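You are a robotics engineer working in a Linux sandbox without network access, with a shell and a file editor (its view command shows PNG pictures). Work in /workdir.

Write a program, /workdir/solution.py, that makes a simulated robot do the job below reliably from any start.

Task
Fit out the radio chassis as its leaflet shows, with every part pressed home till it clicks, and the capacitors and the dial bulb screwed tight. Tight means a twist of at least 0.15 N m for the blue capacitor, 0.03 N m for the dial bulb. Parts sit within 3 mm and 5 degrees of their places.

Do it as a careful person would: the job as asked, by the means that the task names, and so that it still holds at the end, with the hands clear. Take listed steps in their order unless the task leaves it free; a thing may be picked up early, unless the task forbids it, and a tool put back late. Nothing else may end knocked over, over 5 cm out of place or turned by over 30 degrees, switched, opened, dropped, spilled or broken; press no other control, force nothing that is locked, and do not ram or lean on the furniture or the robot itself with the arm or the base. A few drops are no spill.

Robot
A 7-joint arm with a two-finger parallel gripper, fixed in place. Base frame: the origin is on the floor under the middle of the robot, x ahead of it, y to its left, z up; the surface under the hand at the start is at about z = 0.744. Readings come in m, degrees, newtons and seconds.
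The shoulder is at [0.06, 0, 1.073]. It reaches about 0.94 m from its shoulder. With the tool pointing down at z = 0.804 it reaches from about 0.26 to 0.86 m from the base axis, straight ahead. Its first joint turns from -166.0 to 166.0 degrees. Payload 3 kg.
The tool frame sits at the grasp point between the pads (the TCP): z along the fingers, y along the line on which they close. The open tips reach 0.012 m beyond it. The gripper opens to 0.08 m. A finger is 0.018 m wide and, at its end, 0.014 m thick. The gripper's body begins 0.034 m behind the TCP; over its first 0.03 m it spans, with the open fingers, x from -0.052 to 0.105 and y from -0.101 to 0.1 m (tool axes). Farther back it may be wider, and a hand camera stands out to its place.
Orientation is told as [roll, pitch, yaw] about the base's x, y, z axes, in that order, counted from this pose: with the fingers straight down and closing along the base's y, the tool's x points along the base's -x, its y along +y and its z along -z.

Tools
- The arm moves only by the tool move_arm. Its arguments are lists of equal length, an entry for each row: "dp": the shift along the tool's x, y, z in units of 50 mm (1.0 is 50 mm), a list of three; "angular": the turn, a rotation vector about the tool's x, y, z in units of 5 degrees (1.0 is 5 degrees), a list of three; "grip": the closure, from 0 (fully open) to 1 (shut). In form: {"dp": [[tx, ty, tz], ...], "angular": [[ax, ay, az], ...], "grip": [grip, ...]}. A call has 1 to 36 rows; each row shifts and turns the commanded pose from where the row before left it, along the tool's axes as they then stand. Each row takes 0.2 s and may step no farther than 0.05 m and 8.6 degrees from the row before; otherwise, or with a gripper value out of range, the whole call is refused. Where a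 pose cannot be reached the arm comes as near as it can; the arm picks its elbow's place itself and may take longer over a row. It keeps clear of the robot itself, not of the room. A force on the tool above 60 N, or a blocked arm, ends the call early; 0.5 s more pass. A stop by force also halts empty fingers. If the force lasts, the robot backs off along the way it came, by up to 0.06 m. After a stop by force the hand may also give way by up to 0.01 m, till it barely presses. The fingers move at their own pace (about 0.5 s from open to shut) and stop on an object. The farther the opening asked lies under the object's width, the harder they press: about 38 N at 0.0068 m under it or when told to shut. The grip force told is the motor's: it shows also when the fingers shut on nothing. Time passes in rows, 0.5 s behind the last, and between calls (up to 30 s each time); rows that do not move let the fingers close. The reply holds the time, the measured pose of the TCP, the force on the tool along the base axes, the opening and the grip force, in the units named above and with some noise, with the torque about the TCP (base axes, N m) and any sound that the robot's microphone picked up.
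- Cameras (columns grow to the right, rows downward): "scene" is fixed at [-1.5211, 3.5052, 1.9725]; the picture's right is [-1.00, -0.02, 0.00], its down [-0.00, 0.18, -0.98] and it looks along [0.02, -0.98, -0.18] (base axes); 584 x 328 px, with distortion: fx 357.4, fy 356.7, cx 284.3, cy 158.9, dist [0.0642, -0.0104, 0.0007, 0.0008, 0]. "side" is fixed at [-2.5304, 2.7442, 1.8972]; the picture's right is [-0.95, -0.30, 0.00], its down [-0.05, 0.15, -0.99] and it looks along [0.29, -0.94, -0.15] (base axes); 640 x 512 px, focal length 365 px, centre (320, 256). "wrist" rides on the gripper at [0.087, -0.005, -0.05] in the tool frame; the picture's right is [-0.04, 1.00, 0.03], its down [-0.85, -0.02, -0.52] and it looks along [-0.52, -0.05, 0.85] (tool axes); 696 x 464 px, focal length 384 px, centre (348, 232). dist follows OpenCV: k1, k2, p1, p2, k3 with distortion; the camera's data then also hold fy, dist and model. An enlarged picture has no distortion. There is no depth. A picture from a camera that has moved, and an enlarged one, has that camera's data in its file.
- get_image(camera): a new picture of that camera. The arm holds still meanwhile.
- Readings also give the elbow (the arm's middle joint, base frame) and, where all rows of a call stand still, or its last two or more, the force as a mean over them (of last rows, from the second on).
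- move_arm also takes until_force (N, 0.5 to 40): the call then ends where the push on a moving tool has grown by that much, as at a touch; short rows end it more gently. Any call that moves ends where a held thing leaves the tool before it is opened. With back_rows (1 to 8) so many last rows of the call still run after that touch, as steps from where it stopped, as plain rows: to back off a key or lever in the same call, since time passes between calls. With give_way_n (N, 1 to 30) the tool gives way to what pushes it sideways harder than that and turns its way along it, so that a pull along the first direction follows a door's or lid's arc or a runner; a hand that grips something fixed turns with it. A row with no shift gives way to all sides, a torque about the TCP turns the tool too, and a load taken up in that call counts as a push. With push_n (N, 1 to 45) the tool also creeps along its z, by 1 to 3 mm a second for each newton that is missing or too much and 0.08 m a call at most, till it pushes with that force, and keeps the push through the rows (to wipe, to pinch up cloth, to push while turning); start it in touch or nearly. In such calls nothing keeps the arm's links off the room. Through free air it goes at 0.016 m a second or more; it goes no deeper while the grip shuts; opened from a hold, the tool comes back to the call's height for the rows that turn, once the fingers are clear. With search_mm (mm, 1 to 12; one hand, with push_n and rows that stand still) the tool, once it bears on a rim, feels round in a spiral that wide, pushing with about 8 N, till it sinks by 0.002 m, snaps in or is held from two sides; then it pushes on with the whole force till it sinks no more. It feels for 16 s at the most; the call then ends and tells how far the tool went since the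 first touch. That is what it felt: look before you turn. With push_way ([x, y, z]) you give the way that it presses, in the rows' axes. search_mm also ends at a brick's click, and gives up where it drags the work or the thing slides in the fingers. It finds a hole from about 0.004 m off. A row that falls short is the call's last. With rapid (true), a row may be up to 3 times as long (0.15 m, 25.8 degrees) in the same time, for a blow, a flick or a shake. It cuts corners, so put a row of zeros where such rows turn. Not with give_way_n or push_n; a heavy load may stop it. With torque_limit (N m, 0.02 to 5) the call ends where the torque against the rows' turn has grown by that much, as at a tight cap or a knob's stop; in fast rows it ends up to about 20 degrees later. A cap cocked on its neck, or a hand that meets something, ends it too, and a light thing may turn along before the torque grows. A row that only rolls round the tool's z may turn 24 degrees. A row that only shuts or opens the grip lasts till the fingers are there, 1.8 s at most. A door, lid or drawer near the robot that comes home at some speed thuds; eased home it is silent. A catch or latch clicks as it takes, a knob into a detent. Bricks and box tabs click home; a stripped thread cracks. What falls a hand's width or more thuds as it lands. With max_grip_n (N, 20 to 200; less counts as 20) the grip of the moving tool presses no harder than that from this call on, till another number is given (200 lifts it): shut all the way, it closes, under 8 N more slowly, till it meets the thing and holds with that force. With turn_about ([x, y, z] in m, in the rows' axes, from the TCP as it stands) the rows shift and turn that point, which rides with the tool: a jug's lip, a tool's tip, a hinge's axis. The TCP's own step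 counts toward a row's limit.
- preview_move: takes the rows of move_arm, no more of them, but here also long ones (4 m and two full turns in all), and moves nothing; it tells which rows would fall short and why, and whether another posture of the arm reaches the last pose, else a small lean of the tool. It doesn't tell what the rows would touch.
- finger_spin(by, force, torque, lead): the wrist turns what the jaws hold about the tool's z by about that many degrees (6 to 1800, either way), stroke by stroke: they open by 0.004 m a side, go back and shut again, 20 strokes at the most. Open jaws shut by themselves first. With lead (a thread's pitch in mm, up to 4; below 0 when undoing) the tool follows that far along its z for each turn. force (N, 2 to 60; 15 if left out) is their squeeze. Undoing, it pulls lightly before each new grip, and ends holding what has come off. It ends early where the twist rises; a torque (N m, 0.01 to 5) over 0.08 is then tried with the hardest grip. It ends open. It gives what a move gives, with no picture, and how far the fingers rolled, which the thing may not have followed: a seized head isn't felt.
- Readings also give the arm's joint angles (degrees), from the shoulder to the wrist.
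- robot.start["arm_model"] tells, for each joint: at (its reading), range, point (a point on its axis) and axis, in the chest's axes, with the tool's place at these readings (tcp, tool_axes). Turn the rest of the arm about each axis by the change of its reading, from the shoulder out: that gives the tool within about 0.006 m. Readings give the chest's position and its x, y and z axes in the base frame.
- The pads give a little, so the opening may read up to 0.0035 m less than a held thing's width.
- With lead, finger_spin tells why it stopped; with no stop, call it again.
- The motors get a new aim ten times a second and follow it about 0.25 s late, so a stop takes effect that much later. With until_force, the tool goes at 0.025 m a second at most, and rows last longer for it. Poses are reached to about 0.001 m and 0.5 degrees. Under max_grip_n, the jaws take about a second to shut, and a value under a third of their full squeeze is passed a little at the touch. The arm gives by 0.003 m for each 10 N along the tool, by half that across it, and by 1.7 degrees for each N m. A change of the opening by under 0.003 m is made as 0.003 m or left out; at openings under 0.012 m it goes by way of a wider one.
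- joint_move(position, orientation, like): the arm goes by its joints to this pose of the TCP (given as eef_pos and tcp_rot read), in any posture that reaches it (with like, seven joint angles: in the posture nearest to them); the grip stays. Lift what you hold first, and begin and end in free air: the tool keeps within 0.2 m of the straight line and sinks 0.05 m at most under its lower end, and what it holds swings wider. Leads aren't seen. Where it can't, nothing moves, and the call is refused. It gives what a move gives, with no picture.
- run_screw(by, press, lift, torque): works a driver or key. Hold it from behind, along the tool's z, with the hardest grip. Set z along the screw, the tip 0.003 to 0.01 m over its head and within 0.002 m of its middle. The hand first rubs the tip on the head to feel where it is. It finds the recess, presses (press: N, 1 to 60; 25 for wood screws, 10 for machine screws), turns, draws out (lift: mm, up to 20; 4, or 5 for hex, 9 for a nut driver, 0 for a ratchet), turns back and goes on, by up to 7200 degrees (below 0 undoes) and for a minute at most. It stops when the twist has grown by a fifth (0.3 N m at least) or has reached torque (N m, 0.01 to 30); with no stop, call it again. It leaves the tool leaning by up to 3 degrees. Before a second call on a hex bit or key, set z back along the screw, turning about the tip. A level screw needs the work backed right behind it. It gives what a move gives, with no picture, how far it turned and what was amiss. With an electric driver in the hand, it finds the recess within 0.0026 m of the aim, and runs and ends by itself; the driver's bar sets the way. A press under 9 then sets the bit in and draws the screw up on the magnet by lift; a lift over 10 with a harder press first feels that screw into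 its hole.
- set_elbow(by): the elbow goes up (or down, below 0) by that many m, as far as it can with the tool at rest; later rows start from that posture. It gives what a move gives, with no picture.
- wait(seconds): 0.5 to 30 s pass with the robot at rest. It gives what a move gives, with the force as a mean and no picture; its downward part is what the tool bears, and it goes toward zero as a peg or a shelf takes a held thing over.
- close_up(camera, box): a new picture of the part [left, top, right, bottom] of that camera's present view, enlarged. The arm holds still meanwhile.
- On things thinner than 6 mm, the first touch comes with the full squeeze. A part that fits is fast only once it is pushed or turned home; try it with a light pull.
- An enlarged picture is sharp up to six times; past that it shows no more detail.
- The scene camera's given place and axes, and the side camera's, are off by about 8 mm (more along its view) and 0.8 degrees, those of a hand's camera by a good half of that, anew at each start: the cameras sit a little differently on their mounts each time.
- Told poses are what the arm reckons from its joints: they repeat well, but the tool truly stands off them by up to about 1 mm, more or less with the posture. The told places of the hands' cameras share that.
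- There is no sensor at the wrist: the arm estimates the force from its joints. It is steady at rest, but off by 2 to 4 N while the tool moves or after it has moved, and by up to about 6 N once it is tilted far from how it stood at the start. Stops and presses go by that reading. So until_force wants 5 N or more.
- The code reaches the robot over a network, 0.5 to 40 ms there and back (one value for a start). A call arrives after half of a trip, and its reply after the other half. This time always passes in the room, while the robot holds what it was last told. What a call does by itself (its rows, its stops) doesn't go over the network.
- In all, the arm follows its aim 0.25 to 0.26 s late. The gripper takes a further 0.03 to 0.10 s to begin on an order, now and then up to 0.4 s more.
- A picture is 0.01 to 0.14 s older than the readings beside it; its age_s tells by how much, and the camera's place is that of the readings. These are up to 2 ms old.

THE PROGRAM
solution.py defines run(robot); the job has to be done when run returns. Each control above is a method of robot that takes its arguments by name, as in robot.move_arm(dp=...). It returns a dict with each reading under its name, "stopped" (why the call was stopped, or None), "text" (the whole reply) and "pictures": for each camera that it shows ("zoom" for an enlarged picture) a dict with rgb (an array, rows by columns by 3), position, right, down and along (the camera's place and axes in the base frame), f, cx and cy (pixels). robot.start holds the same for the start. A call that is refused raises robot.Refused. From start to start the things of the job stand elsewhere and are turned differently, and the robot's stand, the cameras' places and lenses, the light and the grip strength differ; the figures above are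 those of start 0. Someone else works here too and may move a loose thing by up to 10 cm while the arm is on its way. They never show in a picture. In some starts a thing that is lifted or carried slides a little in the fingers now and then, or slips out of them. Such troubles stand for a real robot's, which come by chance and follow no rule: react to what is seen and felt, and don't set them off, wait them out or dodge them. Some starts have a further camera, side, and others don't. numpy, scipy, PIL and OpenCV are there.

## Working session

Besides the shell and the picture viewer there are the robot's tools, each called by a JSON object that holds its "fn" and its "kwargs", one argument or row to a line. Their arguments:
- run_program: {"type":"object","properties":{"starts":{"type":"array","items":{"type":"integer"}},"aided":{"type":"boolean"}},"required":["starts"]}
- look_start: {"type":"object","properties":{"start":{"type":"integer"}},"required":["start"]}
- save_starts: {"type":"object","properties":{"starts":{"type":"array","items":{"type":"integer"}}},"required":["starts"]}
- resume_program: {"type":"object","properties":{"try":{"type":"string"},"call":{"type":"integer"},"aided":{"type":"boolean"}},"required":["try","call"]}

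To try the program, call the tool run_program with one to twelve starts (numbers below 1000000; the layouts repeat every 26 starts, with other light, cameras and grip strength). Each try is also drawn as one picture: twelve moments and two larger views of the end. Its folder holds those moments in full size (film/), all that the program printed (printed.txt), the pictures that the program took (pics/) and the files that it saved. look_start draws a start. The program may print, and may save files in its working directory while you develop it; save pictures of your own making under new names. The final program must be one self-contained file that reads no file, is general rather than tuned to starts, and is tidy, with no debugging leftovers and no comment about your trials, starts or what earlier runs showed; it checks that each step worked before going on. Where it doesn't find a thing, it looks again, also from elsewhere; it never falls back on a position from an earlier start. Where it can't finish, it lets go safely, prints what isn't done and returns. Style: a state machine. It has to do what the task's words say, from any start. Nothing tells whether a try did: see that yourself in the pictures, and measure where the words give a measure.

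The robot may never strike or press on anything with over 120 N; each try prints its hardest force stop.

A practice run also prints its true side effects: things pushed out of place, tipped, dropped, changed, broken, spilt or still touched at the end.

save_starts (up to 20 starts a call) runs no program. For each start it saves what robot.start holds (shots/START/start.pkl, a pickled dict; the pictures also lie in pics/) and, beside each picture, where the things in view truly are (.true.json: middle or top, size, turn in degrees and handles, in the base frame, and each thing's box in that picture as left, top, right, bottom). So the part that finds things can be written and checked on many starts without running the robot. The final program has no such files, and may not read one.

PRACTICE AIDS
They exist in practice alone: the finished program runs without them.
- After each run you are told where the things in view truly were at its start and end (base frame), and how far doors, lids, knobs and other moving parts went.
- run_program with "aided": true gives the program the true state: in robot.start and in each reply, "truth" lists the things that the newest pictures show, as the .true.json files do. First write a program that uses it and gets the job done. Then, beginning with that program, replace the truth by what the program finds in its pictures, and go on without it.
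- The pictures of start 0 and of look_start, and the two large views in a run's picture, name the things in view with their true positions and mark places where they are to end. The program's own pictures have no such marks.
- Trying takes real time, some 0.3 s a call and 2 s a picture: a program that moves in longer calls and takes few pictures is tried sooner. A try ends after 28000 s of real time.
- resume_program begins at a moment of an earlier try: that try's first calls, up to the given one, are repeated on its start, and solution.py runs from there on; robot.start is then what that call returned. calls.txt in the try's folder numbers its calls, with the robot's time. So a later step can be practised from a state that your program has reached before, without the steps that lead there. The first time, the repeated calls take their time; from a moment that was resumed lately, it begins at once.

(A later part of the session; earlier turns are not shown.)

```bash
cd /workdir; cat dev/hook.py dev/ed.py dev/x0.py; cat dev/rl.py; ls runs | tail -12
```

```text
import pickle, time, sys, os
np.set_printoptions(suppress=True,linewidth=200,precision=3,legacy='1.25')
cv2.setNumThreads(1)
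NAMES={'dial bulb':'dial bulb','white fuse':'fuse','black aerial rod':'aerial rod','red valve':'red valve','gold valve':'gold valve','grey valve':'grey valve','blue capacitor':'capacitor','small glass valve':'glass valve','copper coil':'coil','screening can':'screening can'}
MAX_CALLS,MAX_REAL,T0=2500,100*60,time.time()
class Log:
    f=None; truth=[]; pics=0; calls=0; clock=0; data=[]; state=''; tool=None
def log(*a):
    print(*a,file=Log.f,flush=True)
def plain(p): return p and (p.kind.name,p.centre,p.axis,p.score)
def true_of(p):
    T=[t for t in Log.truth if NAMES.get(t['name'])==p.kind.name]
    return min(T,key=lambda t:np.linalg.norm(p.centre-t['centre'])) if T else None
def err(p,axes=np.eye(3)):
    t=true_of(p); return f"{p.kind.name} s{p.score:.2f} tilt {angle_between(p.axis,UP):.0f}"+(f" (true {t['tilt']}) err {((p.centre-t['centre'])@axes*1000).round(1)}" if t else f' at {p.centre}')
class Proxy:
    def __init__(s,r): s.r=r; s.start=r.start; s.Refused=r.Refused
    def __getattr__(s,n):
        def f(**k):
            if Log.calls>=MAX_CALLS or time.time()-T0>MAX_REAL: raise SystemExit('dev limit')
            d=getattr(s.r,n)(**k); Log.calls+=1; Log.clock=d.get('clock',Log.clock)
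            if n=='get_image': Log.pics+=1; Log.truth=d.get('truth') or []
            else:
                extra=[l for l in d['text'].split('\n') if l and not l.startswith(('clock','eef_pos','tcp_rot','ft_force','wrist_torque','grip_width','finger_force','joint angles','elbow','chest','joints allow'))]
                if d['stopped'] or 'push_n' in k or n=='finger_spin' or any('heard' in l or 'reach' in l or 'short' in l for l in extra):
                    log(f'      #{Log.calls}',n,{a:b for a,b in k.items() if a not in('dp','angular','grip','push_way')},np.array(d['eef_pos'])*1000,'F',d['ft_force'],'T',d['wrist_torque'],'w',d['grip_width'],'|',' / '.join(extra).replace("the force on the tool changed by as much as was asked; the commanded pose now lies on the row's line, as far along as the tool got",'UF')[:400])
            return d
        return f
def hook(job):
    import types
    bench,arm=job.bench,job.arm
    def wrap(name):
        f=getattr(job,name)
        def g():
            Log.state=name
            if name!='choose': log(f'[{Log.clock:.0f}s #{Log.calls} p{Log.pics} cpu{time.process_time():.0f}] {name.upper()}',job.seat and job.seat.name)
            try: r=f()
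            except Setback as e: log('   !! SETBACK',e,arm.pose.position,np.degrees(arm.joints).round()); raise
            if name=='choose' and r is State.PICK:
                plan_grasp(arm,bench.scene,job.part,job.failed_grasps); d=plan_grasp.debug
                log(f'   grasp {job.part.kind.name} use{job.grasp.use} c{job.grasp.cost:.1f} skew{d[1]:.0f} lean{d[2]:.0f} tw{d[3]:.0f} along{d[4]*1000:.0f} roll{d[8]:.0f} bite{d[9]*1000:.0f} w{job.grasp.width*1000:.1f} open{job.grasp.opening*1000:.0f}')
            if name in('inspect','search'):
                for p in bench.just_seen: log('   saw',err(p))
            if name in('inspect','search','survey') and bench.missing(): log('   MISSING',dict(bench.missing()))
            if name=='survey': log('   found',[(p.kind.name,round(p.score,2)) for p in bench.loose],'scale',bench.chassis.scale)
            if name=='read': log('   ',[s.name for s in bench.seats[5:8]])
            if name=='pick' and hasattr(job,'debug_seen'): log('   hover',err(job.debug_seen,arm.pose.axes),'| prior',err(job.part,arm.pose.axes),'| width',arm.width)
            if name=='check': log('   check',err(job.debug_seen),'design',bench.chassis.design(job.debug_seen.centre).round(1))
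            if name in('insert','press') and job.held: log(f'   short {job.short_of_seat()*1000:.1f} aside',((arm.pose.position-job.seating.pose.position)*1000).round(1)[:2])
            return r
        setattr(job,name,g)
    for s in State:
        if s is not State.DONE: wrap(s.name.lower())
    shoot=bench.camera.shoot
    def shoot2():
        v=shoot()
        Log.data.append(dict(pic=Log.pics,call=Log.calls,state=Log.state,p=arm.pose.position,R=arm.pose.axes,w=arm.width,q=arm.joints,truth=Log.truth,held=plain(job.held),part=plain(job.part),seat=job.seat and vars(job.seat).copy(),chassis=bench.chassis and vars(bench.chassis).copy(),err=bench.camera.mount_error,white=bench.white,loose=[plain(p) for p in bench.loose],done=[s.done for s in bench.seats],names=[s.name for s in bench.seats],
            table=bench.table and (vars(bench.table.frame),bench.table.low,bench.table.high),cards=[vars(k) for k in bench.cards],holders=[vars(h.frame) for h in bench.holders]))
        return v
    bench.camera.shoot=shoot2
    lah=job.look_at_held
    def lah2():
        before=arm.pose.to_world(job.held); r=lah(); log('   held',err(arm.pose.to_world(job.held),arm.pose.axes),'| prior',err(before,arm.pose.axes).split('err')[-1],f'slid {r[1]*1000:.1f}'); return r
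    job.look_at_held=lah2
    tc=bench.track_chassis
    def tc2(views):
        c=bench.chassis; r=tc(views); T=[t for t in Log.truth if 'chassis' in t['name']]
        log('   chassis',r,'moved',((bench.chassis.origin-c.origin)*1000).round(1),round(bench.chassis.yaw-c.yaw,2),'err',T and ((bench.chassis.origin-T[0]['centre'])[:2]*1000).round(1)); return r
    bench.track_chassis=tc2
def run(robot):
    Log.f=open('log.txt','w'); job=Job(Proxy(robot)); hook(job)
    try: job.run()
    finally:
        log(f'[{Log.clock:.0f}s #{Log.calls} p{Log.pics} cpu{time.process_time():.0f}] END',[s.name for s in job.bench.seats if not s.done])
        pickle.dump(dict(data=Log.data,start={k:v for k,v in robot.start.items() if k!='pictures'}),open('log.pkl','wb'))
import re
def sub(f,a,b,n=1):
    f='/workdir/'+(f if '/' in f else 'src/'+f); s=open(f).read(); assert a in s,(f,a); open(f,'w').write(s.replace(a,b,n))
def put(f,code):
    """replace the def/class with the same name and indent"""
    f='/workdir/'+(f if '/' in f else 'src/'+f); s=open(f).read(); code=code.strip('\n')+'\n'
    m=re.match(r'( *)(def|class) (\w+)',code); ind=m.group(1)
    r=re.search(rf'^{ind}{m.group(2)} {m.group(3)}\b.*\n(?:(?:\n*{ind} +\S.*\n))*',s,re.M); assert r,(f,m.group(3))
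    open(f,'w').write(s[:r.start()]+code+s[r.end():])
import pickle
np.set_printoptions(suppress=True,linewidth=200,precision=3,legacy='1.25')
class P:
    def __init__(s,r,run):
        s.r=r; s.Refused=r.Refused; s.start=dict(pickle.load(open(f'/workdir/runs/{run}/log.pkl','rb'))['start']); s.start.update(r.start)
    def __getattr__(s,n): return getattr(s.r,n)
def say(a,t): print(t,(a.pose.position*1000).round(1),np.degrees(a.pose.axes[:2,2]).round(1),a.force,a.width,'clicks',a.clicks,a.stopped[:40],flush=True)
def restore(robot,run,n):
    D=pickle.load(open(f'/workdir/runs/{run}/log.pkl','rb'))['data']; r=D[n-1]
    if 'wrist' not in robot.start['pictures']: robot.start['pictures']=robot.get_image(camera='wrist')['pictures']
    job=Job(Proxy(robot)); b=job.bench; b.camera.mount_error=r['err']; b.chassis=Placement(**r['chassis']); b.kinds={k:Kind(k,b.chassis.scale) for k in PROFILES}
    part=lambda t:t and Part(b.kinds[t[0]],*t[1:])
    b.table=Table(Placement(**r['table'][0]),*r['table'][1:]); b.white=r['white']; b.cards=[Placement(**k) for k in r['cards']]
    b.holders=[Block(Placement(**h),(-60,60),(-135,135),HOLDER_TOP) for h in r['holders']]; b.loose=[part(t) for t in r['loose']]; b.seats=leaflet_seats(r['names'][5:8])
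    for x,d in zip(b.seats,r['done']): x.done=d
    job.leaflet_read=True; job.held=part(r['held']); job.arm.opening=0 if job.held else job.arm.width
    Log.f=open('log.txt','w'); hook(job); return job
from util import *
import glob,json,types
class Run:
    def __init__(s,name):
        s.dir=glob.glob(f'/workdir/runs/{name}')[0] if not name.startswith('/') else name
        D=pickle.load(open(s.dir+'/log.pkl','rb')); s.data,s.start=D['data'],D['start']
        s.files=[f for f in sorted(glob.glob(s.dir+'/pics/*_wrist.png'),key=lambda f:int(os.path.basename(f).split('_')[0]))][1:]; s.K=None
    def rec(s,n): return s.data[n-1]
    def pose(s,n): return Pose(s.rec(n)['p'],s.rec(n)['R'])
    def view(s,n):
        f=s.files[n-1]; p=json.load(open(f[:-4]+'.json')); p['rgb']=cv2.imread(f)[...,::-1]
        return DV(p,s.pose(n),s.rec(n)['w'],s.data[-1]['err'])
    def chassis(s,n): return Placement(**s.rec(n)['chassis'])
    def kinds(s):
        s.K=s.K or {n:Kind(n,s.data[-1]['chassis']['scale']) for n in PROFILES}; return s.K
    def part(s,t): return Part(s.kinds()[t[0]],*t[1:])
    def bench(s,n):
        r=s.rec(n); b=Bench.__new__(Bench); b.arm=Arm(types.SimpleNamespace(start=s.start)); b.arm.pose=s.pose(n); b.arm.joints=r['q']; b.arm.width=r['w']
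        b.chassis=s.chassis(n); b.table=Table(Placement(**r['table'][0]),*r['table'][1:]); b.kinds=s.kinds(); b.white=r['white']; b.cards=[Placement(**k) for k in r['cards']]
        b.holders=[Block(Placement(**h),(-60,60),(-135,135),HOLDER_TOP) for h in r['holders']]; b.clutter=[]; b.loose=[s.part(t) for t in r['loose']]; b.seats=leaflet_seats(r['names'][5:8]); b.leads=[]; b.just_seen=[]
        for x,d in zip(b.seats,r['done']): x.done=d
        return b
def show(v,parts=(),pts=(),label='',gain=1.2):
    im=bgr(v.rgb*gain)
    for p in parts:
        for u in v.project(p.outline(v.eye)[0]): cv2.circle(im,np.int32(np.clip(u.round(),-9,999)),1,(0,255,0),-1)
    for u in (v.project(np.array(pts)) if len(pts) else []): cv2.circle(im,np.int32(np.clip(u.round(),-99,999)),9,(0,0,255))
    cv2.putText(im,label,(4,18),0,0.6,(255,255,255),2); return im
if __name__=='__main__':
    ims=[]
    for a in sys.argv[1:]:
        if not a.isdigit(): R=Run(a); continue
        n=int(a); r=R.rec(n); P=[R.part(t) for t in r['loose']]+([R.pose(n).to_world(R.part(r['held']))] if r['held'] else [])
        v=R.view(n); ims.append(show(v,[p for p in P if (p.centre-v.eye)@v.axes[:,2]>0.03],R.chassis(n).world(MARKS[:,:3]) if r['chassis'] else [],f"{n} {r['state']}"))
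    tile(ims,min(len(ims),3 if len(ims)!=4 else 2))
021_start4
021_start9
022_start0
022_start4
022_start7
022_start9
023_start7
024_start7
025_start7
026_start7
027_start7
028_start7
```

```bash
cd /workdir && head -c 7000 runs/022_start7/log.txt; echo; echo ......; cat dev/t19.py; cat dev/t22.py; cat dev/util.py | head -60
```

```text
[0s #0 p0 cpu0] OVERLOOK dial bulb
[26s #19 p6 cpu4] SURVEY dial bulb
   found [('screening can', 0.62), ('screening can', 0.59), ('grey valve', 0.57), ('screening can', 0.56), ('coil', 0.55), ('dial bulb', 0.64), ('capacitor', 0.54), ('gold valve', 0.5), ('coil', 0.51), ('red valve', 0.5), ('aerial rod', 0.61), ('capacitor', 0.49), ('fuse', 0.53), ('glass valve', 0.39), ('glass valve', 0.38), ('glass valve', 0.35)] scale 0.9416955768305776
[134s #118 p39 cpu28] READ dial bulb
    ['grey valve', 'gold valve', 'red valve']
[158s #121 p40 cpu29] INSPECT dial bulb
   saw dial bulb s0.71 tilt 88 (true 90) err [0.7 0.9 1.1]
   grasp dial bulb use2 c12.9 skew30 lean10 tw0 along0 roll0 bite3 w21.5 open35
[168s #127 p42 cpu30] PICK dial bulb
   hover dial bulb s0.70 tilt 88 (true 90) err [ 0.3  0.9 -1.1] | prior dial bulb s0.71 tilt 88 (true 90) err [ 0.   1.1 -1.1] | width 0.0104
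[178s #135 p43 cpu30] SET_DOWN dial bulb
      #140 move_arm {'until_force': 7} [497.9 428.5 765.3] F [0.0, 0.8, 0.9] T [-0.1, -0.14, -0.05] w 0.0104 | stopped in row 9: UF
[194s #142 p43 cpu30] INSPECT dial bulb
   saw dial bulb s0.70 tilt 88 (true 90) err [0.2 1.2 1.6]
   grasp dial bulb use1 c5.4 skew0 lean50 tw0 along13 roll0 bite3 w12.8 open27
[203s #149 p45 cpu30] PICK dial bulb
   hover dial bulb s0.72 tilt 88 (true 90) err [ 0.9  0.6 -1.4] | prior dial bulb s0.70 tilt 88 (true 90) err [ 1.   1.2 -1.3] | width 0.0111
[212s #157 p46 cpu31] SET_DOWN dial bulb
   held dial bulb s0.66 tilt 0 (true 2) err [-0.2 -0.5 -1.5] | prior  [ 0.3 -0.4 -1.3] slid 0.2
      #164 move_arm {'until_force': 7} [504.6 417.4 776. ] F [-1.6, 3.1, -1.0] T [-0.32, -0.17, 0.03] w 0.0111 | stopped in row 8: UF
[226s #166 p47 cpu31] INSPECT dial bulb
   saw dial bulb s0.55 tilt 0 (true 0) err [0.6 0.7 1. ]
   grasp dial bulb use0 c0.2 skew0 lean90 tw0 along13 roll270 biteinf w12.8 open27
[236s #173 p49 cpu31] PICK dial bulb
   hover dial bulb s0.32 tilt 0 (true 0) err [-1.5  0.  -1. ] | prior dial bulb s0.55 tilt 0 (true 0) err [-0.8 -0.3 -1. ] | width 0.0115
[246s #181 p50 cpu31] INSERT dial bulb
   held dial bulb s0.60 tilt 0 (true 1) err [-1.5 -0.  -0.7] | prior  [-1.3 -0.5 -0.7] slid 0.1
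   chassis True moved [ 0.6 -0.1  0.2] 0.08 err [1.  0.8]
   held dial bulb s0.55 tilt 0 (true 0) err [-1.1  0.2  0. ] | prior  [-1.1 -0.   0.1] slid 0.1
   chassis True moved [-0.1  0.2 -0.1] -0.06 err [0.9 1. ]
      #192 move_arm {'until_force': 7} [ 635.9 -176.2  825.3] F [-0.6, 0.2, 0.2] T [-0.11, -0.09, 0.0] w 0.0115 | stopped in row 8: UF
   short 3.5 aside [ 0.2 -0.1]
[261s #192 p52 cpu31] SCREW dial bulb
      #193 finger_spin {'by': 1400, 'lead': 1.5, 'force': 15, 'torque': 0.06} [ 635.9 -176.3  820.8] F [-0.2, 1.1, 1.3] T [-0.29, -0.1, -0.14] w 0.02 | mean force: [-0.27, 1.07, 1.35] / fingers rolled: 890.0 / strokes: 8 / stopped: the twist at the wrist rose to the torque asked for
[334s #195 p52 cpu31] CHECK dial bulb
   chassis True moved [-0.5 -0.   0.1] -0.05 err [ 0.4 -0. ]
   check dial bulb s0.64 tilt 0 (true 0) err [0.8 0.8 0.3] design [-55.1  -0.1  65.1]
[335s #197 p53 cpu32] INSPECT fuse
   saw aerial rod s0.66 tilt 90 (true 9) err [ 1.1 -0.2  0.4]
   saw fuse s0.60 tilt 91 (true 9) err [0.5 0.3 1.1]
   grasp fuse use0 c1.7 skew0 lean-20 tw180 along0 roll0 bite3 w9.4 open23
[343s #203 p55 cpu33] PICK fuse
   hover fuse s0.67 tilt 91 (true 9) err [ 0.5 -0.8 -1. ] | prior fuse s0.60 tilt 91 (true 9) err [ 0.1 -0.5 -1.1] | width 0.0078
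[352s #211 p56 cpu33] INSERT fuse
   held fuse s0.55 tilt 90 (true 7) err [ 0.3 -1.5 -1.2] | prior  [-0.1 -1.1 -1.4] slid 0.2
   chassis True moved [ 0.   0.1 -0.2] 0.03 err [0.4 0.1]
   held fuse s0.60 tilt 90 (true 8) err [ 0.2 -0.5 -1.4] | prior  [-0.2 -0.7 -1.4] slid 0.2
   chassis True moved [-0.2 -0.  -0. ] -0.01 err [0.2 0. ]
      #222 move_arm {'until_force': 7} [ 625.8 -235.   823.2] F [-2.5, 2.2, 1.8] T [-0.11, -0.3, 0.06] w 0.0078 | stopped in row 7: UF
   short 5.4 aside [ 0.2 -0.1]
[363s #222 p58 cpu33] PRESS fuse
      #223 move_arm {'push_n': 10} [ 625.8 -235.   822.8] F [-5.5, 2.8, 9.5] T [-0.09, -0.27, 0.07] w 0.0078 | mean force: [-5.17, 2.87, 8.64]
      #224 move_arm {'push_n': 18} [ 625.7 -235.   819. ] F [-7.6, 3.1, 13.7] T [-0.19, -0.36, 0.02] w 0.0078 | mean force: [-7.72, 3.01, 14.62] / heard: snap
[368s #226 p58 cpu33] CHECK fuse
   chassis True moved [-0.1 -0.1 -0. ] 0.04 err [ 0.1 -0. ]
   check fuse s0.71 tilt 90 (true 7) err [0.6 0.4 0.7] design [-118.    -0.    62.5]
[369s #228 p59 cpu34] INSPECT aerial rod
   saw aerial rod s0.64 tilt 90 (true 9) err [0.7 0.2 2.4]
   grasp aerial rod use0 c0.2 skew0 lean0 tw0 along0 roll0 bite7 w9.4 open23
[376s #234 p61 cpu34] PICK aerial rod
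   hover aerial rod s0.55 tilt 90 (true 9) err [ 0.1 -0.7 -2.4] | prior aerial rod s0.64 tilt 90 (true 9) err [-0.2 -0.7 -2.4] | width 0.0081
[387s #242 p62 cpu34] INSERT aerial rod
   held aerial rod s0.60 tilt 92 (true 10) err [ 1.   0.6 -1.4] | prior  [-0.4  0.5 -2.5] slid 2.4
   chassis True moved [ 0.3  0.1 -0.1] -0.05 err [0.4 0. ]
   held aerial rod s0.63 tilt 90 (true 10) err [ 0.6  0.8 -0.8] | prior  [ 0.5  1.1 -1. ] slid 0.4
   chassis True moved [-0.3  0.2 -0.1] 0.06 err [0.1 0.2]
      #253 move_arm {'until_force': 7} [ 567.7 -215.   849.7] F [-2.1, 0.5, -0.4] T [0.22, -0.31, -0.11] w 0.0081 | heard: snap / stopped in row 11: UF
   short 1.3 aside [-0.3 -0.1]
[402s #253 p64 cpu35] PRESS aerial rod
[405s #255 p64 cpu35] CHECK aerial rod
   chassis True moved [-0.2 -0.2  0.2] -0.05 err [-0.  0.]
   check aerial rod s0.65 tilt 90 (true 10) err [0.9 0.5 0.7] design [-105.2   64.   102.8]
[406s #257 p65 cpu35] INSPECT capacitor
   saw capacitor s0.62 tilt 90 (true 90) err [ 0.3 -0.2 -0.4]
   grasp capacitor use2 c8.2 skew0 lean-10 tw180 along2 roll0 bite10 w26.1 open40
[413s #263 p67 cpu36] PICK capacitor
   hover capacitor s0.71 tilt 90 (true 90) err [-0.9  0.2  0.2] | prior capacitor s0.62 tilt 90 (true 90) err [-0.4 -0.   0.3] | width 0.0248
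[424s #271 p68 cpu36] SET_DOWN capacitor
      #276 move_arm {'until_force': 7} [497.1 427.9 764. ] F [-0.3, 1.2, 1.2] T [-0.12, -0.13, -0.02] w 0.0248 | stopped in row 8: UF
[441s #278 p68 cpu36] INSPECT capacitor
   saw capacitor s0.59 tilt 90 (true 90) err [ 0.4  0.3 -0.3]
   grasp capacitor use1 c3.0 skew0 lean45 tw0 along19 roll0 bite10 w26.1 open40
[448s #285 p70 cpu37] PICK capacitor
   hover capacitor s0.63 tilt 90 (true 90) err [ 0.1 -0.9  0.5] | prior capacitor s0.59 tilt 90 (true 90) err [ 0.  -0.4  0.4] | width 0.0252
[463s #293 p71 cpu37] SET_DOWN capacitor
      #295 move_arm {} [480.9 398.1 833.5] F [-2.9, -0.1, 2.4] T [0.08, -0.26, 0.03] w 0.0 | stopped in row 3: the held thing left the tool; the commanded pose is now the measured one
   !! SETBACK stopped in row 3: the held thing left the tool; the commanded pose is now the measured one [0.481 0.398 0.834] [ 36.  30.  15. 117. -60.  51. -60.]
[465s #295 p71 cpu37] RECOVER capacitor
[468s #297 p71 cpu37] SEARCH capacitor
   saw coil s0.49 tilt 89 (true 90) err [1.8 0.
......
from util import *
COUNTS={'dial bulb':1,'fuse':1,'aerial rod':1,'red valve':1,'gold valve':1,'grey valve':1,'capacitor':2,'glass valve':3,'coil':2,'screening can':3}
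def one(s):
    D=load(s)
    if s>=100: c,e,sc=world(D)
    else:
        c,e=pickle.load(open('data/cal.pkl','rb'))[s]; T,K=pickle.load(open('data/room.pkl','rb'))[s]; sc=Scene(T,chassis_blocks(c)+[card_block(k) for k in K])
    V=views(D,['grid','cal'],e); T=sc.table; t0=time.process_time()
    L=Layers(V,T.frame.origin,T.frame.yaw,(-0.72,T.high[0]),(T.low[1],T.high[1])); H=find_holders(L,c.scale); sc.solids+=H; t1=time.process_time()
    K={n:Kind(n,c.scale) for n in PROFILES}; w=plate_tone(V,c); F=find_parts(L,K,COUNTS,w,sc); t2=time.process_time()
    o=[f'{s} {t1-t0:.0f}+{t2-t1:.0f}s']
    for t in D['T']:
        if 'holder' in t['name']:
            h=min(H,key=lambda h:flat_distance(h.centre,t['centre'])); o.append(f"H{flat_distance(h.centre,t['centre'])*1000:.0f}/{(h.frame.yaw-t['yaw']+90)%180-90:.0f}")
    TT=[t for t in D['T'] if t['name'] in NAMES]; ok=lambda p:any(NAMES[t['name']]==p.kind.name and np.linalg.norm(p.centre-t['centre'])<0.005 for t in TT)
    for t in TT:
        if not any(p.kind.name==NAMES[t['name']] and np.linalg.norm(p.centre-t['centre'])<0.005 for p in F):
            o.append(f"MISS {t['name']} {t['tilt']} {max([p.score for p in find_parts.debug if p.kind.name==NAMES[t['name']] and np.linalg.norm(p.centre-t['centre'])<0.005],default=0):.2f}")
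    o+=[f'FALSE {p.kind.name} {p.score:.2f}' for p in F if not ok(p)]
    o+=[f'low {p.kind.name} {p.score:.2f}' for p in sorted(filter(ok,F),key=lambda p:p.score)[:2]]
    B=[p for p in find_parts.debug if not any(overlap(p,q) for q in F if ok(q))]
    o+=[f'bg {p.kind.name} {p.score:.2f}' for p in sorted(B,key=lambda p:-p.score)[:1]]
    o+=[f'rival {a} {b} {r:.2f}' for r,a,b in sorted([(p.score/q.score,p.kind.name,q.kind.name) for p in find_parts.debug for q in F if ok(q) and p.kind is not q.kind and overlap(p,q)])[-1:]]
    print(' | '.join(o),flush=True)
    pickle.dump(([(p.kind.name,p.centre,p.axis,p.score) for p in F],H),open(f'data/found{s}.pkl','wb'))
    return [crop(v,p,120,f'{s} {p.kind.name[:6]} {p.score:.2f}') for p in sorted(filter(ok,F),key=lambda p:p.score)[:2]+sorted(B,key=lambda p:-p.score)[:5:2] for v in (best_views(V,p,5)*2)[:5:2]]
if __name__=='__main__': tile(sum(pmap(one,[int(a) for a in sys.argv[1:]] or NEW),[]),15)
from util import *
import types
ORDER=[('dial bulb',(-55,0,48.5)),('fuse',(-118,0,62)),('aerial rod',(-105,64,102))]+[('capacitor',(*p,48.5)) for p in SOCKETS['capacitor']]+[('gold valve',(5,0,48.5)),('grey valve',(45.8,64,48.5)),('red valve',(-12.2,64,48.5))]+[(n,(*p,48.5)) for n,k in(('glass valve','glass'),('coil','coil'),('screening can','glass')) for p in SOCKETS[k]]
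def setup(s):
    D=load(s)
    if s>=100: c,e,sc=world(D)
    else:
        c,e=pickle.load(open('data/cal.pkl','rb'))[s]; T,K=pickle.load(open('data/room.pkl','rb'))[s]; sc=Scene(T,chassis_blocks(c)+[card_block(k) for k in K])
    F,H=pickle.load(open(f'data/found{s}.pkl','rb')); K={n:Kind(n,c.scale) for n in PROFILES}; T=sc.table
    F=[Part(K[n],p,a) for n,p,a,_ in F]; sc.solids+=H+F
    V=views(D,['grid','cal'],e); L=Layers(V,T.frame.origin,T.frame.yaw,(-0.72,T.high[0]),(T.low[1],T.high[1])); C=Clutter(L,sc)
    if s>=100: sc.solids.append(C)
    else: sc.solids+=[Block(Placement(np.array([*t['centre'][:2],T.frame.origin[2]]),t['yaw'],1),(-500*t['size'][0],500*t['size'][0]),(-500*t['size'][1],500*t['size'][1]),1000*t['size'][2]) for t in D['T'] if 'block' in t['name'] or 'wedge' in t['name']]
    im=mosaic(V,L.grid); im[(C.aside>0)&(C.aside<.003)]=(0,255,0)
    arm=Arm(types.SimpleNamespace(start=D['start']))
    seats=[Part(K[n],c.world(p),heading(c.yaw)) if n in CLIPPED else Part(K[n],c.world(p)+UP*K[n].length/2,UP) for n,p in ORDER]
    return D,c,sc,F,K,L,im,arm,seats
def one(s):
    D,c,sc,F,K,L,im,arm,seats=setup(s); T=sc.table; o=[str(s)]; t0=time.process_time(); n=0
    for p in F:
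        i=max(i for i,(n,_) in enumerate(ORDER) if n==p.kind.name); later=Scene(T,[x for x in sc.solids if not(isinstance(x,Part) and x.kind.name in [n for n,_ in ORDER[:i]] and x.kind is not p.kind)]+seats[:i])
        g=plan_grasp(arm,later,p)
        if g is None or g.cost>12:
            d=plan_grasp.debug; g0=plan_grasp(arm,sc,p); f=lambda g,d:'NONE' if g is None else f'u{g.use} c{g.cost:.0f} s{d[1]:.0f} l{d[2]:.0f} r{d[8]:.0f} b{d[9]*1000:.0f}'
            o.append(f'{p.kind.name[:6]} {f(g,d)} (now {g0.cost if g0 else 99:.0f})'); cv2.circle(im,np.int32(L.grid.cell(p.centre))[::-1],22,(0,0,255) if g is None else (255,255,0))
    print(' | '.join(o),round(time.process_time()-t0),flush=True); im=im[::-1][60:].copy(); cv2.putText(im,str(s),(5,20),0,0.7,(255,255,255),2); return im
if __name__=='__main__': tile(pmap(one,[int(a) for a in sys.argv[1:]] or NEW),3)
import sys,pickle,time
sys.path.insert(0,'/workdir/dev')
import os
if os.path.exists("/workdir/pics/m.png"): os.remove("/workdir/pics/m.png")
from lib import *
import lib
np.set_printoptions(suppress=True,linewidth=200,precision=4)
def load(s):
    D=pickle.load(open(f'/workdir/data/s{s}.pkl','rb'))
    for a,b in zip(D['S'],D['S'][1:]):
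        if 'p' not in b: b['p']=a['p']; b['rpy']=a['rpy']
    return D
def mkview(x,err=np.zeros(6)):
    return DV(x['pic'],Pose(np.array(x['p']),Rotation.from_euler('xyz',x['rpy'],degrees=True).as_matrix()@TOOL_DOWN),x.get('w',0.08),err)
def views(D,tags,err=np.zeros(6)): return [mkview(x,err) for x in D['S'] if x['tag'] in tags]
def tr(D,n): return [t for t in D['T'] if t['name']==n]
def tile(ims,cols,out='/workdir/pics/m.png'):
    H=max(i.shape[0] for i in ims);W=max(i.shape[1] for i in ims)
    ims=[cv2.copyMakeBorder(i,0,H-i.shape[0],0,W-i.shape[1],0) for i in ims]
    while len(ims)%cols: ims.append(np.zeros_like(ims[0]))
    cv2.imwrite(out,np.vstack([np.hstack(ims[i:i+cols]) for i in range(0,len(ims),cols)]))
def bgr(rgb): return np.ascontiguousarray(np.clip(rgb[...,::-1]*255,0,255).astype(np.uint8))
NAMES={'dial bulb':'dial bulb','white fuse':'fuse','black aerial rod':'aerial rod','red valve':'red valve','gold valve':'gold valve','grey valve':'grey valve','blue capacitor':'capacitor','small glass valve':'glass valve','copper coil':'coil','screening can':'screening can'}
def crop(v,part,size=150,label='',gain=1.2):
    u=v.project(part.centre); r=(part.kind.length*0.6+0.006)*v.f/((part.centre-v.eye)@v.axes[:,2]); k=size/2/r
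    M=np.float32([[k,0,size/2-k*u[0]],[0,k,size/2-k*u[1]]]); im=cv2.warpAffine(bgr(v.rgb*gain),M,(size,size))
    for p in v.project(part.outline(v.eye)[0]):
        x,y=np.round(M@[*p,1]).astype(int)
        if 0<=x<size and 0<=y<size: im[y,x]=(0,255,0)
    cv2.putText(im,label,(2,11),0,0.38,(255,255,255),1); return im
def pmap(f,xs):
    import multiprocessing as mp
    cv2.setNumThreads(1)
    with mp.get_context('fork').Pool(2) as p: return p.map(f,xs,1)

class DV(View):
    def __init__(s,pic,*a): View.__init__(s,pic,*a); s.raw=pic['rgb']
    @property
    def rgb(s): return s.raw/255
NEW=[100,101,102,105,106,107,109,111,119]
def world(D):
    c=Placement(**D['cal'][0]); T=Table(Placement(**D['table'][0]),*D['table'][1:]); K=[Placement(**k) for k in D['cards']]
    return c,D['cal'][1],Scene(T,chassis_blocks(c)+[card_block(k) for k in K])
def untone(t): return np.exp(t@np.linalg.inv(TONE_MIX.T))-0.08
def mosaic(V,g,lift=0.012,p=15):
    acc=0;n=1e-30
    for v in V:
        w,m=v.rectify(g,lift); m=m*v.steepness(g).astype(float)**p; acc=acc+w*m[...,None]; n=n+m
    return bgr(untone(acc/n[...,None])*1.2*(n>1e-29)[...,None])
```

```bash
cd /workdir && grep -n "SETBACK\|MISSING" runs/022_start*/log.txt | cut -c1-220 | head -40; grep -n "finger_spin" runs/02*/log.txt | cut -c1-330 | head -30
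```

```text
runs/022_start4/log.txt:10:   !! SETBACK the fingers shut on nothing [ 0.208 -0.449  0.747] [-64.  29.  -5. 139.  23.  13. -96.]
runs/022_start4/log.txt:191:   !! SETBACK stopped in row 2: the held thing left the tool; the commanded pose is now the measured one [ 0.379 -0.163  0.822] [-24.  17.   8. 140. -32.  63. -35.]
runs/022_start4/log.txt:226:   !! SETBACK the place is out of reach [ 0.354 -0.227  0.86 ] [-22.  16. -10. 133. -10.  73. -35.]
runs/022_start4/log.txt:232:   !! SETBACK the place is out of reach [ 0.353 -0.226  0.859] [-23.  16. -10. 133. -10.  73. -35.]
runs/022_start4/log.txt:272:   !! SETBACK the place is out of reach [ 0.353 -0.227  0.86 ] [-37.  16.   4. 132. -13.  74. -32.]
runs/022_start4/log.txt:307:   !! SETBACK the part does not click [ 0.554 -0.459  0.827] [-50.  41.   8.  96.  -7.  45.   8.]
runs/022_start4/log.txt:384:   !! SETBACK the place is out of reach [ 0.456 -0.1    0.864] [-19.  22.   7. 122.  -7.  81.  27.]
runs/022_start4/log.txt:390:   !! SETBACK the place is out of reach [ 0.456 -0.1    0.865] [-18.  22.   6. 122.  -6.  81.  26.]
runs/022_start4/log.txt:558:   !! SETBACK stopped in row 2: the held thing left the tool; the commanded pose is now the measured one [ 0.377 -0.171  0.837] [-26.  19.   3. 132. -12.  73.  -6.]
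runs/022_start4/log.txt:600:   !! SETBACK stopped in row 2: the held thing left the tool; the commanded pose is now the measured one [ 0.375 -0.17   0.838] [-18.  20.  -6. 132.  -6.  73.  -7.]
runs/022_start4/log.txt:632:   !! SETBACK stopped in row 4: the held thing left the tool; the commanded pose is now the measured one [ 0.377 -0.17   0.819] [-12.  22. -10. 133. -10.  69. -11.]
runs/022_start4/log.txt:794:   !! SETBACK stopped in row 2: the held thing left the tool; the commanded pose is now the measured one [ 0.375 -0.17   0.839] [-22.  16. -17. 138.  31.  69.  14.]
runs/022_start4/log.txt:1263:   !! SETBACK stopped in row 4: the held thing left the tool; the commanded pose is now the measured one [ 0.376 -0.17   0.808] [-24.  20. -16. 140.  41.  64.  12.]
runs/022_start4/log.txt:1327:   !! SETBACK stopped in row 4: the held thing left the tool; the commanded pose is now the measured one [ 0.375 -0.17   0.819] [-22.  20. -18. 138.  33.  67.  11.]
runs/022_start7/log.txt:87:   !! SETBACK stopped in row 3: the held thing left the tool; the commanded pose is now the measured one [0.481 0.398 0.834] [ 36.  30.  15. 117. -60.  51. -60.]
runs/022_start7/log.txt:304:   MISSING {'glass valve': 1}
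runs/022_start7/log.txt:306:   MISSING {'glass valve': 1}
runs/022_start7/log.txt:352:   !! SETBACK stopped in row 1: the held thing left the tool; the commanded pose is now the measured one [0.463 0.028 0.816] [ -14.   15.    5.  148.   75.   47. -155.]
runs/022_start7/log.txt:392:   !! SETBACK stopped in row 4: the held thing left the tool; the commanded pose is now the measured one [0.521 0.277 0.803] [ 1. 50. 28. 92. -2. 83. 29.]
runs/022_start7/log.txt:445:   !! SETBACK the part does not click [ 0.684 -0.253  0.849] [-19.  38.  -4.  97.   2.  45. -47.]
runs/022_start7/log.txt:461:   !! SETBACK the part does not click [ 0.684 -0.253  0.849] [-19.  38.  -3.  97.   2.  46. -47.]
runs/022_start7/log.txt:484:   !! SETBACK the part does not click [ 0.684 -0.253  0.848] [-18.  38.  -4.  98.   3.  45. -47.]
runs/022_start7/log.txt:499:   !! SETBACK the part does not click [ 0.684 -0.253  0.848] [-18.  38.  -4.  97.   2.  45. -47.]
runs/022_start7/log.txt:523:   !! SETBACK the part does not click [ 0.682 -0.254  0.847] [-17.  38.  -6.  97.   4.  45. -47.]
runs/022_start7/log.txt:541:   !! SETBACK the part does not click [ 0.683 -0.254  0.847] [-18.  39.  -5.  96.   3.  46. -47.]
runs/022_start7/log.txt:565:   !! SETBACK the part does not click [ 0.683 -0.254  0.847] [-17.  38.  -6.  97.   4.  45. -48.]
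runs/022_start7/log.txt:580:   !! SETBACK the part does not click [ 0.684 -0.253  0.847] [-17.  39.  -6.  96.   4.  46. -48.]
runs/022_start9/log.txt:77:   !! SETBACK the place is out of reach [0.512 0.004 0.882] [ 15.  24.  -8. 116. -14.  81. -49.]
runs/022_start9/log.txt:84:   !! SETBACK stopped in row 5: the held thing left the tool; the commanded pose is now the measured one [0.424 0.05  0.799] [ 18.  14.  -7. 148. -10.  38. -14.]
runs/022_start9/log.txt:91:   !! SETBACK the place is out of reach [0.486 0.054 0.994] [ 22.   3.  -8. 125. -15.  83. -56.]
runs/022_start9/log.txt:99:   !! SETBACK stopped in row 5: the held thing left the tool; the commanded pose is now the measured one [ 0.441 -0.009  0.803] [  24.   12.  -17.  156. -118.   35.  -14.]
runs/022_start9/log.txt:323:   !! SETBACK the fingers shut on nothing [0.447 0.126 0.772] [ 36.  20. -17. 148. 115.  27.  28.]
runs/022_start9/log.txt:3014:   !! SETBACK stopped in row 5: the held thing left the tool; the commanded pose is now the measured one [0.386 0.14  0.825] [ 14.  21.  10. 132.  -4.  72.   2.]
runs/022_start9/log.txt:3021:   !! SETBACK the place is out of reach [0.476 0.148 0.986] [ 16.  15.   4. 111.  -1.  98. -26.]
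runs/022_start9/log.txt:5043:   !! SETBACK stopped in row 5: the held thing left the tool; the commanded pose is now the measured one [0.386 0.141 0.828] [ 13.  17.  -1. 139.  29.  65.  16.]
runs/022_start9/log.txt:5180:   !! SETBACK stopped in row 4: the held thing left the tool; the commanded pose is now the measured one [0.387 0.142 0.826] [ 16.  18.  19. 139. -35.  67. -12.]
runs/022_start9/log.txt:5235:   !! SETBACK the hand does not get at the glass valve [0.693 0.291 0.868] [ 27.  49.  12.  82. -61.  77. -71.]
runs/021_start4/log.txt:33:      #196 finger_spin {'by': 1400, 'lead': 1.5, 'force': 15, 'torque': 0.06} [ 464.4 -454.5  808.2] F [0.9, -1.2, -0.1] T [0.01, 0.17, 0.16] w 0.0214 | mean force: [0.93, -1.22, -0.06] / fingers rolled: 788.0 / strokes: 7 / stopped: the twist at the wrist rose to the torque asked for
runs/021_start9/log.txt:33:      #193 finger_spin {'by': 1400, 'lead': 1.5, 'force': 15, 'torque': 0.06} [610.8 112.  819.1] F [0.9, -1.4, -1.4] T [0.17, -0.05, 0.0] w 0.0209 | mean force: [0.86, -1.39, -1.28] / fingers rolled: 772.0 / strokes: 7 / stopped: the twist at the wrist rose to the torque asked for
runs/022_start4/log.txt:39:      #214 finger_spin {'by': 1400, 'lead': 1.5, 'force': 15, 'torque': 0.06} [ 464.4 -453.8  808.2] F [1.5, 0.5, 0.3] T [-0.32, 0.19, 0.13] w 0.0211 | mean force: [1.59, 0.52, 0.45] / fingers rolled: 776.0 / strokes: 7 / stopped: the twist at the wrist rose to the torque asked for
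runs/022_start4/log.txt:98:      #327 finger_spin {'by': 1400, 'lead': 1.5, 'force': 20, 'torque': 0.2} [ 541.  -361.1  841.9] F [0.9, 0.9, 1.1] T [-0.33, 0.23, 0.07] w 0.0418 | mean force: [0.79, 0.7, 1.13] / fingers rolled: 1030.0 / strokes: 7
runs/022_start4/log.txt:99:      #328 finger_spin {'by': 1400, 'lead': 1.5, 'force': 20, 'torque': 0.2} [ 541.1 -361.1  841.4] F [1.1, 1.3, -0.5] T [-0.31, 0.23, -0.01] w 0.0415 | mean force: [1.11, 1.3, -0.48] / fingers rolled: 184.0 / strokes: 5 / stopped: the twist at the wrist rose to the torque asked for
runs/022_start4/log.txt:124:      #383 finger_spin {'by': 1400, 'lead': 1.5, 'force': 20, 'torque': 0.2} [ 579.5 -313.7  840.7] F [0.5, -0.5, 0.4] T [-0.14, 0.22, 0.05] w 0.0418 | mean force: [0.67, -0.53, 0.59] / fingers rolled: 990.0 / strokes: 7
runs/022_start4/log.txt:125:      #384 finger_spin {'by': 1400, 'lead': 1.5, 'force': 20, 'torque': 0.2} [ 580.1 -313.3  839.5] F [1.0, 0.1, 0.9] T [-0.11, 0.07, 0.04] w 0.0422 | mean force: [1.22, 0.25, 0.89] / fingers rolled: 209.0 / strokes: 5 / stopped: the twist at the wrist rose to the torque asked for
runs/022_start7/log.txt:34:      #193 finger_spin {'by': 1400, 'lead': 1.5, 'force': 15, 'torque': 0.06} [ 635.9 -176.3  820.8] F [-0.2, 1.1, 1.3] T [-0.29, -0.1, -0.14] w 0.02 | mean force: [-0.27, 1.07, 1.35] / fingers rolled: 890.0 / strokes: 8 / stopped: the twist at the wrist rose to the torque asked for
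runs/022_start7/log.txt:114:      #360 finger_spin {'by': 1400, 'lead': 1.5, 'force': 20, 'torque': 0.2} [654.8 -62.1 851.2] F [-3.2, 1.1, -0.9] T [-0.25, -0.38, -0.03] w 0.0403 | mean force: [-3.12, 1.13, -0.89] / fingers rolled: 999.0 / strokes: 8 / stopped: the twist at the wrist rose to the torque asked for
runs/022_start7/log.txt:139:      #414 finger_spin {'by': 1400, 'lead': 1.5, 'force': 20, 'torque': 0.2} [664.3  -3.7 854. ] F [0.2, 0.9, -0.6] T [-0.21, -0.06, -0.16] w 0.0396 | mean force: [-0.53, 1.23, -1.08] / fingers rolled: 1060.0 / strokes: 7
runs/022_start7/log.txt:140:      #415 finger_spin {'by': 1400, 'lead': 1.5, 'force': 20, 'torque': 0.2} [663.5  -3.3 853.5] F [-0.8, 0.6, -1.6] T [-0.18, -0.22, -0.2] w 0.0396 | mean force: [-0.74, 0.65, -1.54] / fingers rolled: 114.0 / strokes: 3 / stopped: the twist at the wrist rose to the torque asked for
runs/022_start9/log.txt:34:      #194 finger_spin {'by': 1400, 'lead': 1.5, 'force': 15, 'torque': 0.06} [612.  112.2 820.5] F [-0.7, -2.2, 0.5] T [0.2, -0.17, 0.08] w 0.0199 | mean force: [-0.82, -2.06, 0.54] / fingers rolled: 802.0 / strokes: 7 / stopped: the twist at the wrist rose to the torque asked for
runs/022_start9/log.txt:124:      #367 finger_spin {'by': 1400, 'lead': 1.5, 'force': 20, 'torque': 0.2} [632.1  -2.2 850.2] F [-0.5, -0.8, -1.7] T [0.0, -0.21, -0.04] w 0.0395 | mean force: [-0.48, -0.75, -1.59] / fingers rolled: 899.0 / strokes: 8 / stopped: the twist at the wrist rose to the torque asked for
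runs/022_start9/log.txt:261:      #753 finger_spin {'by': 1400, 'lead': 1.5, 'force': 20, 'torque': 0.2} [642.3 -59.9 850. ] F [0.7, -0.4, -2.2] T [0.12, -0.03, -0.02] w 0.0393 | mean force: [0.37, -0.38, -2.18] / fingers rolled: 904.0 / strokes: 9 / stopped: the twist at the wrist rose to the torque asked for
```

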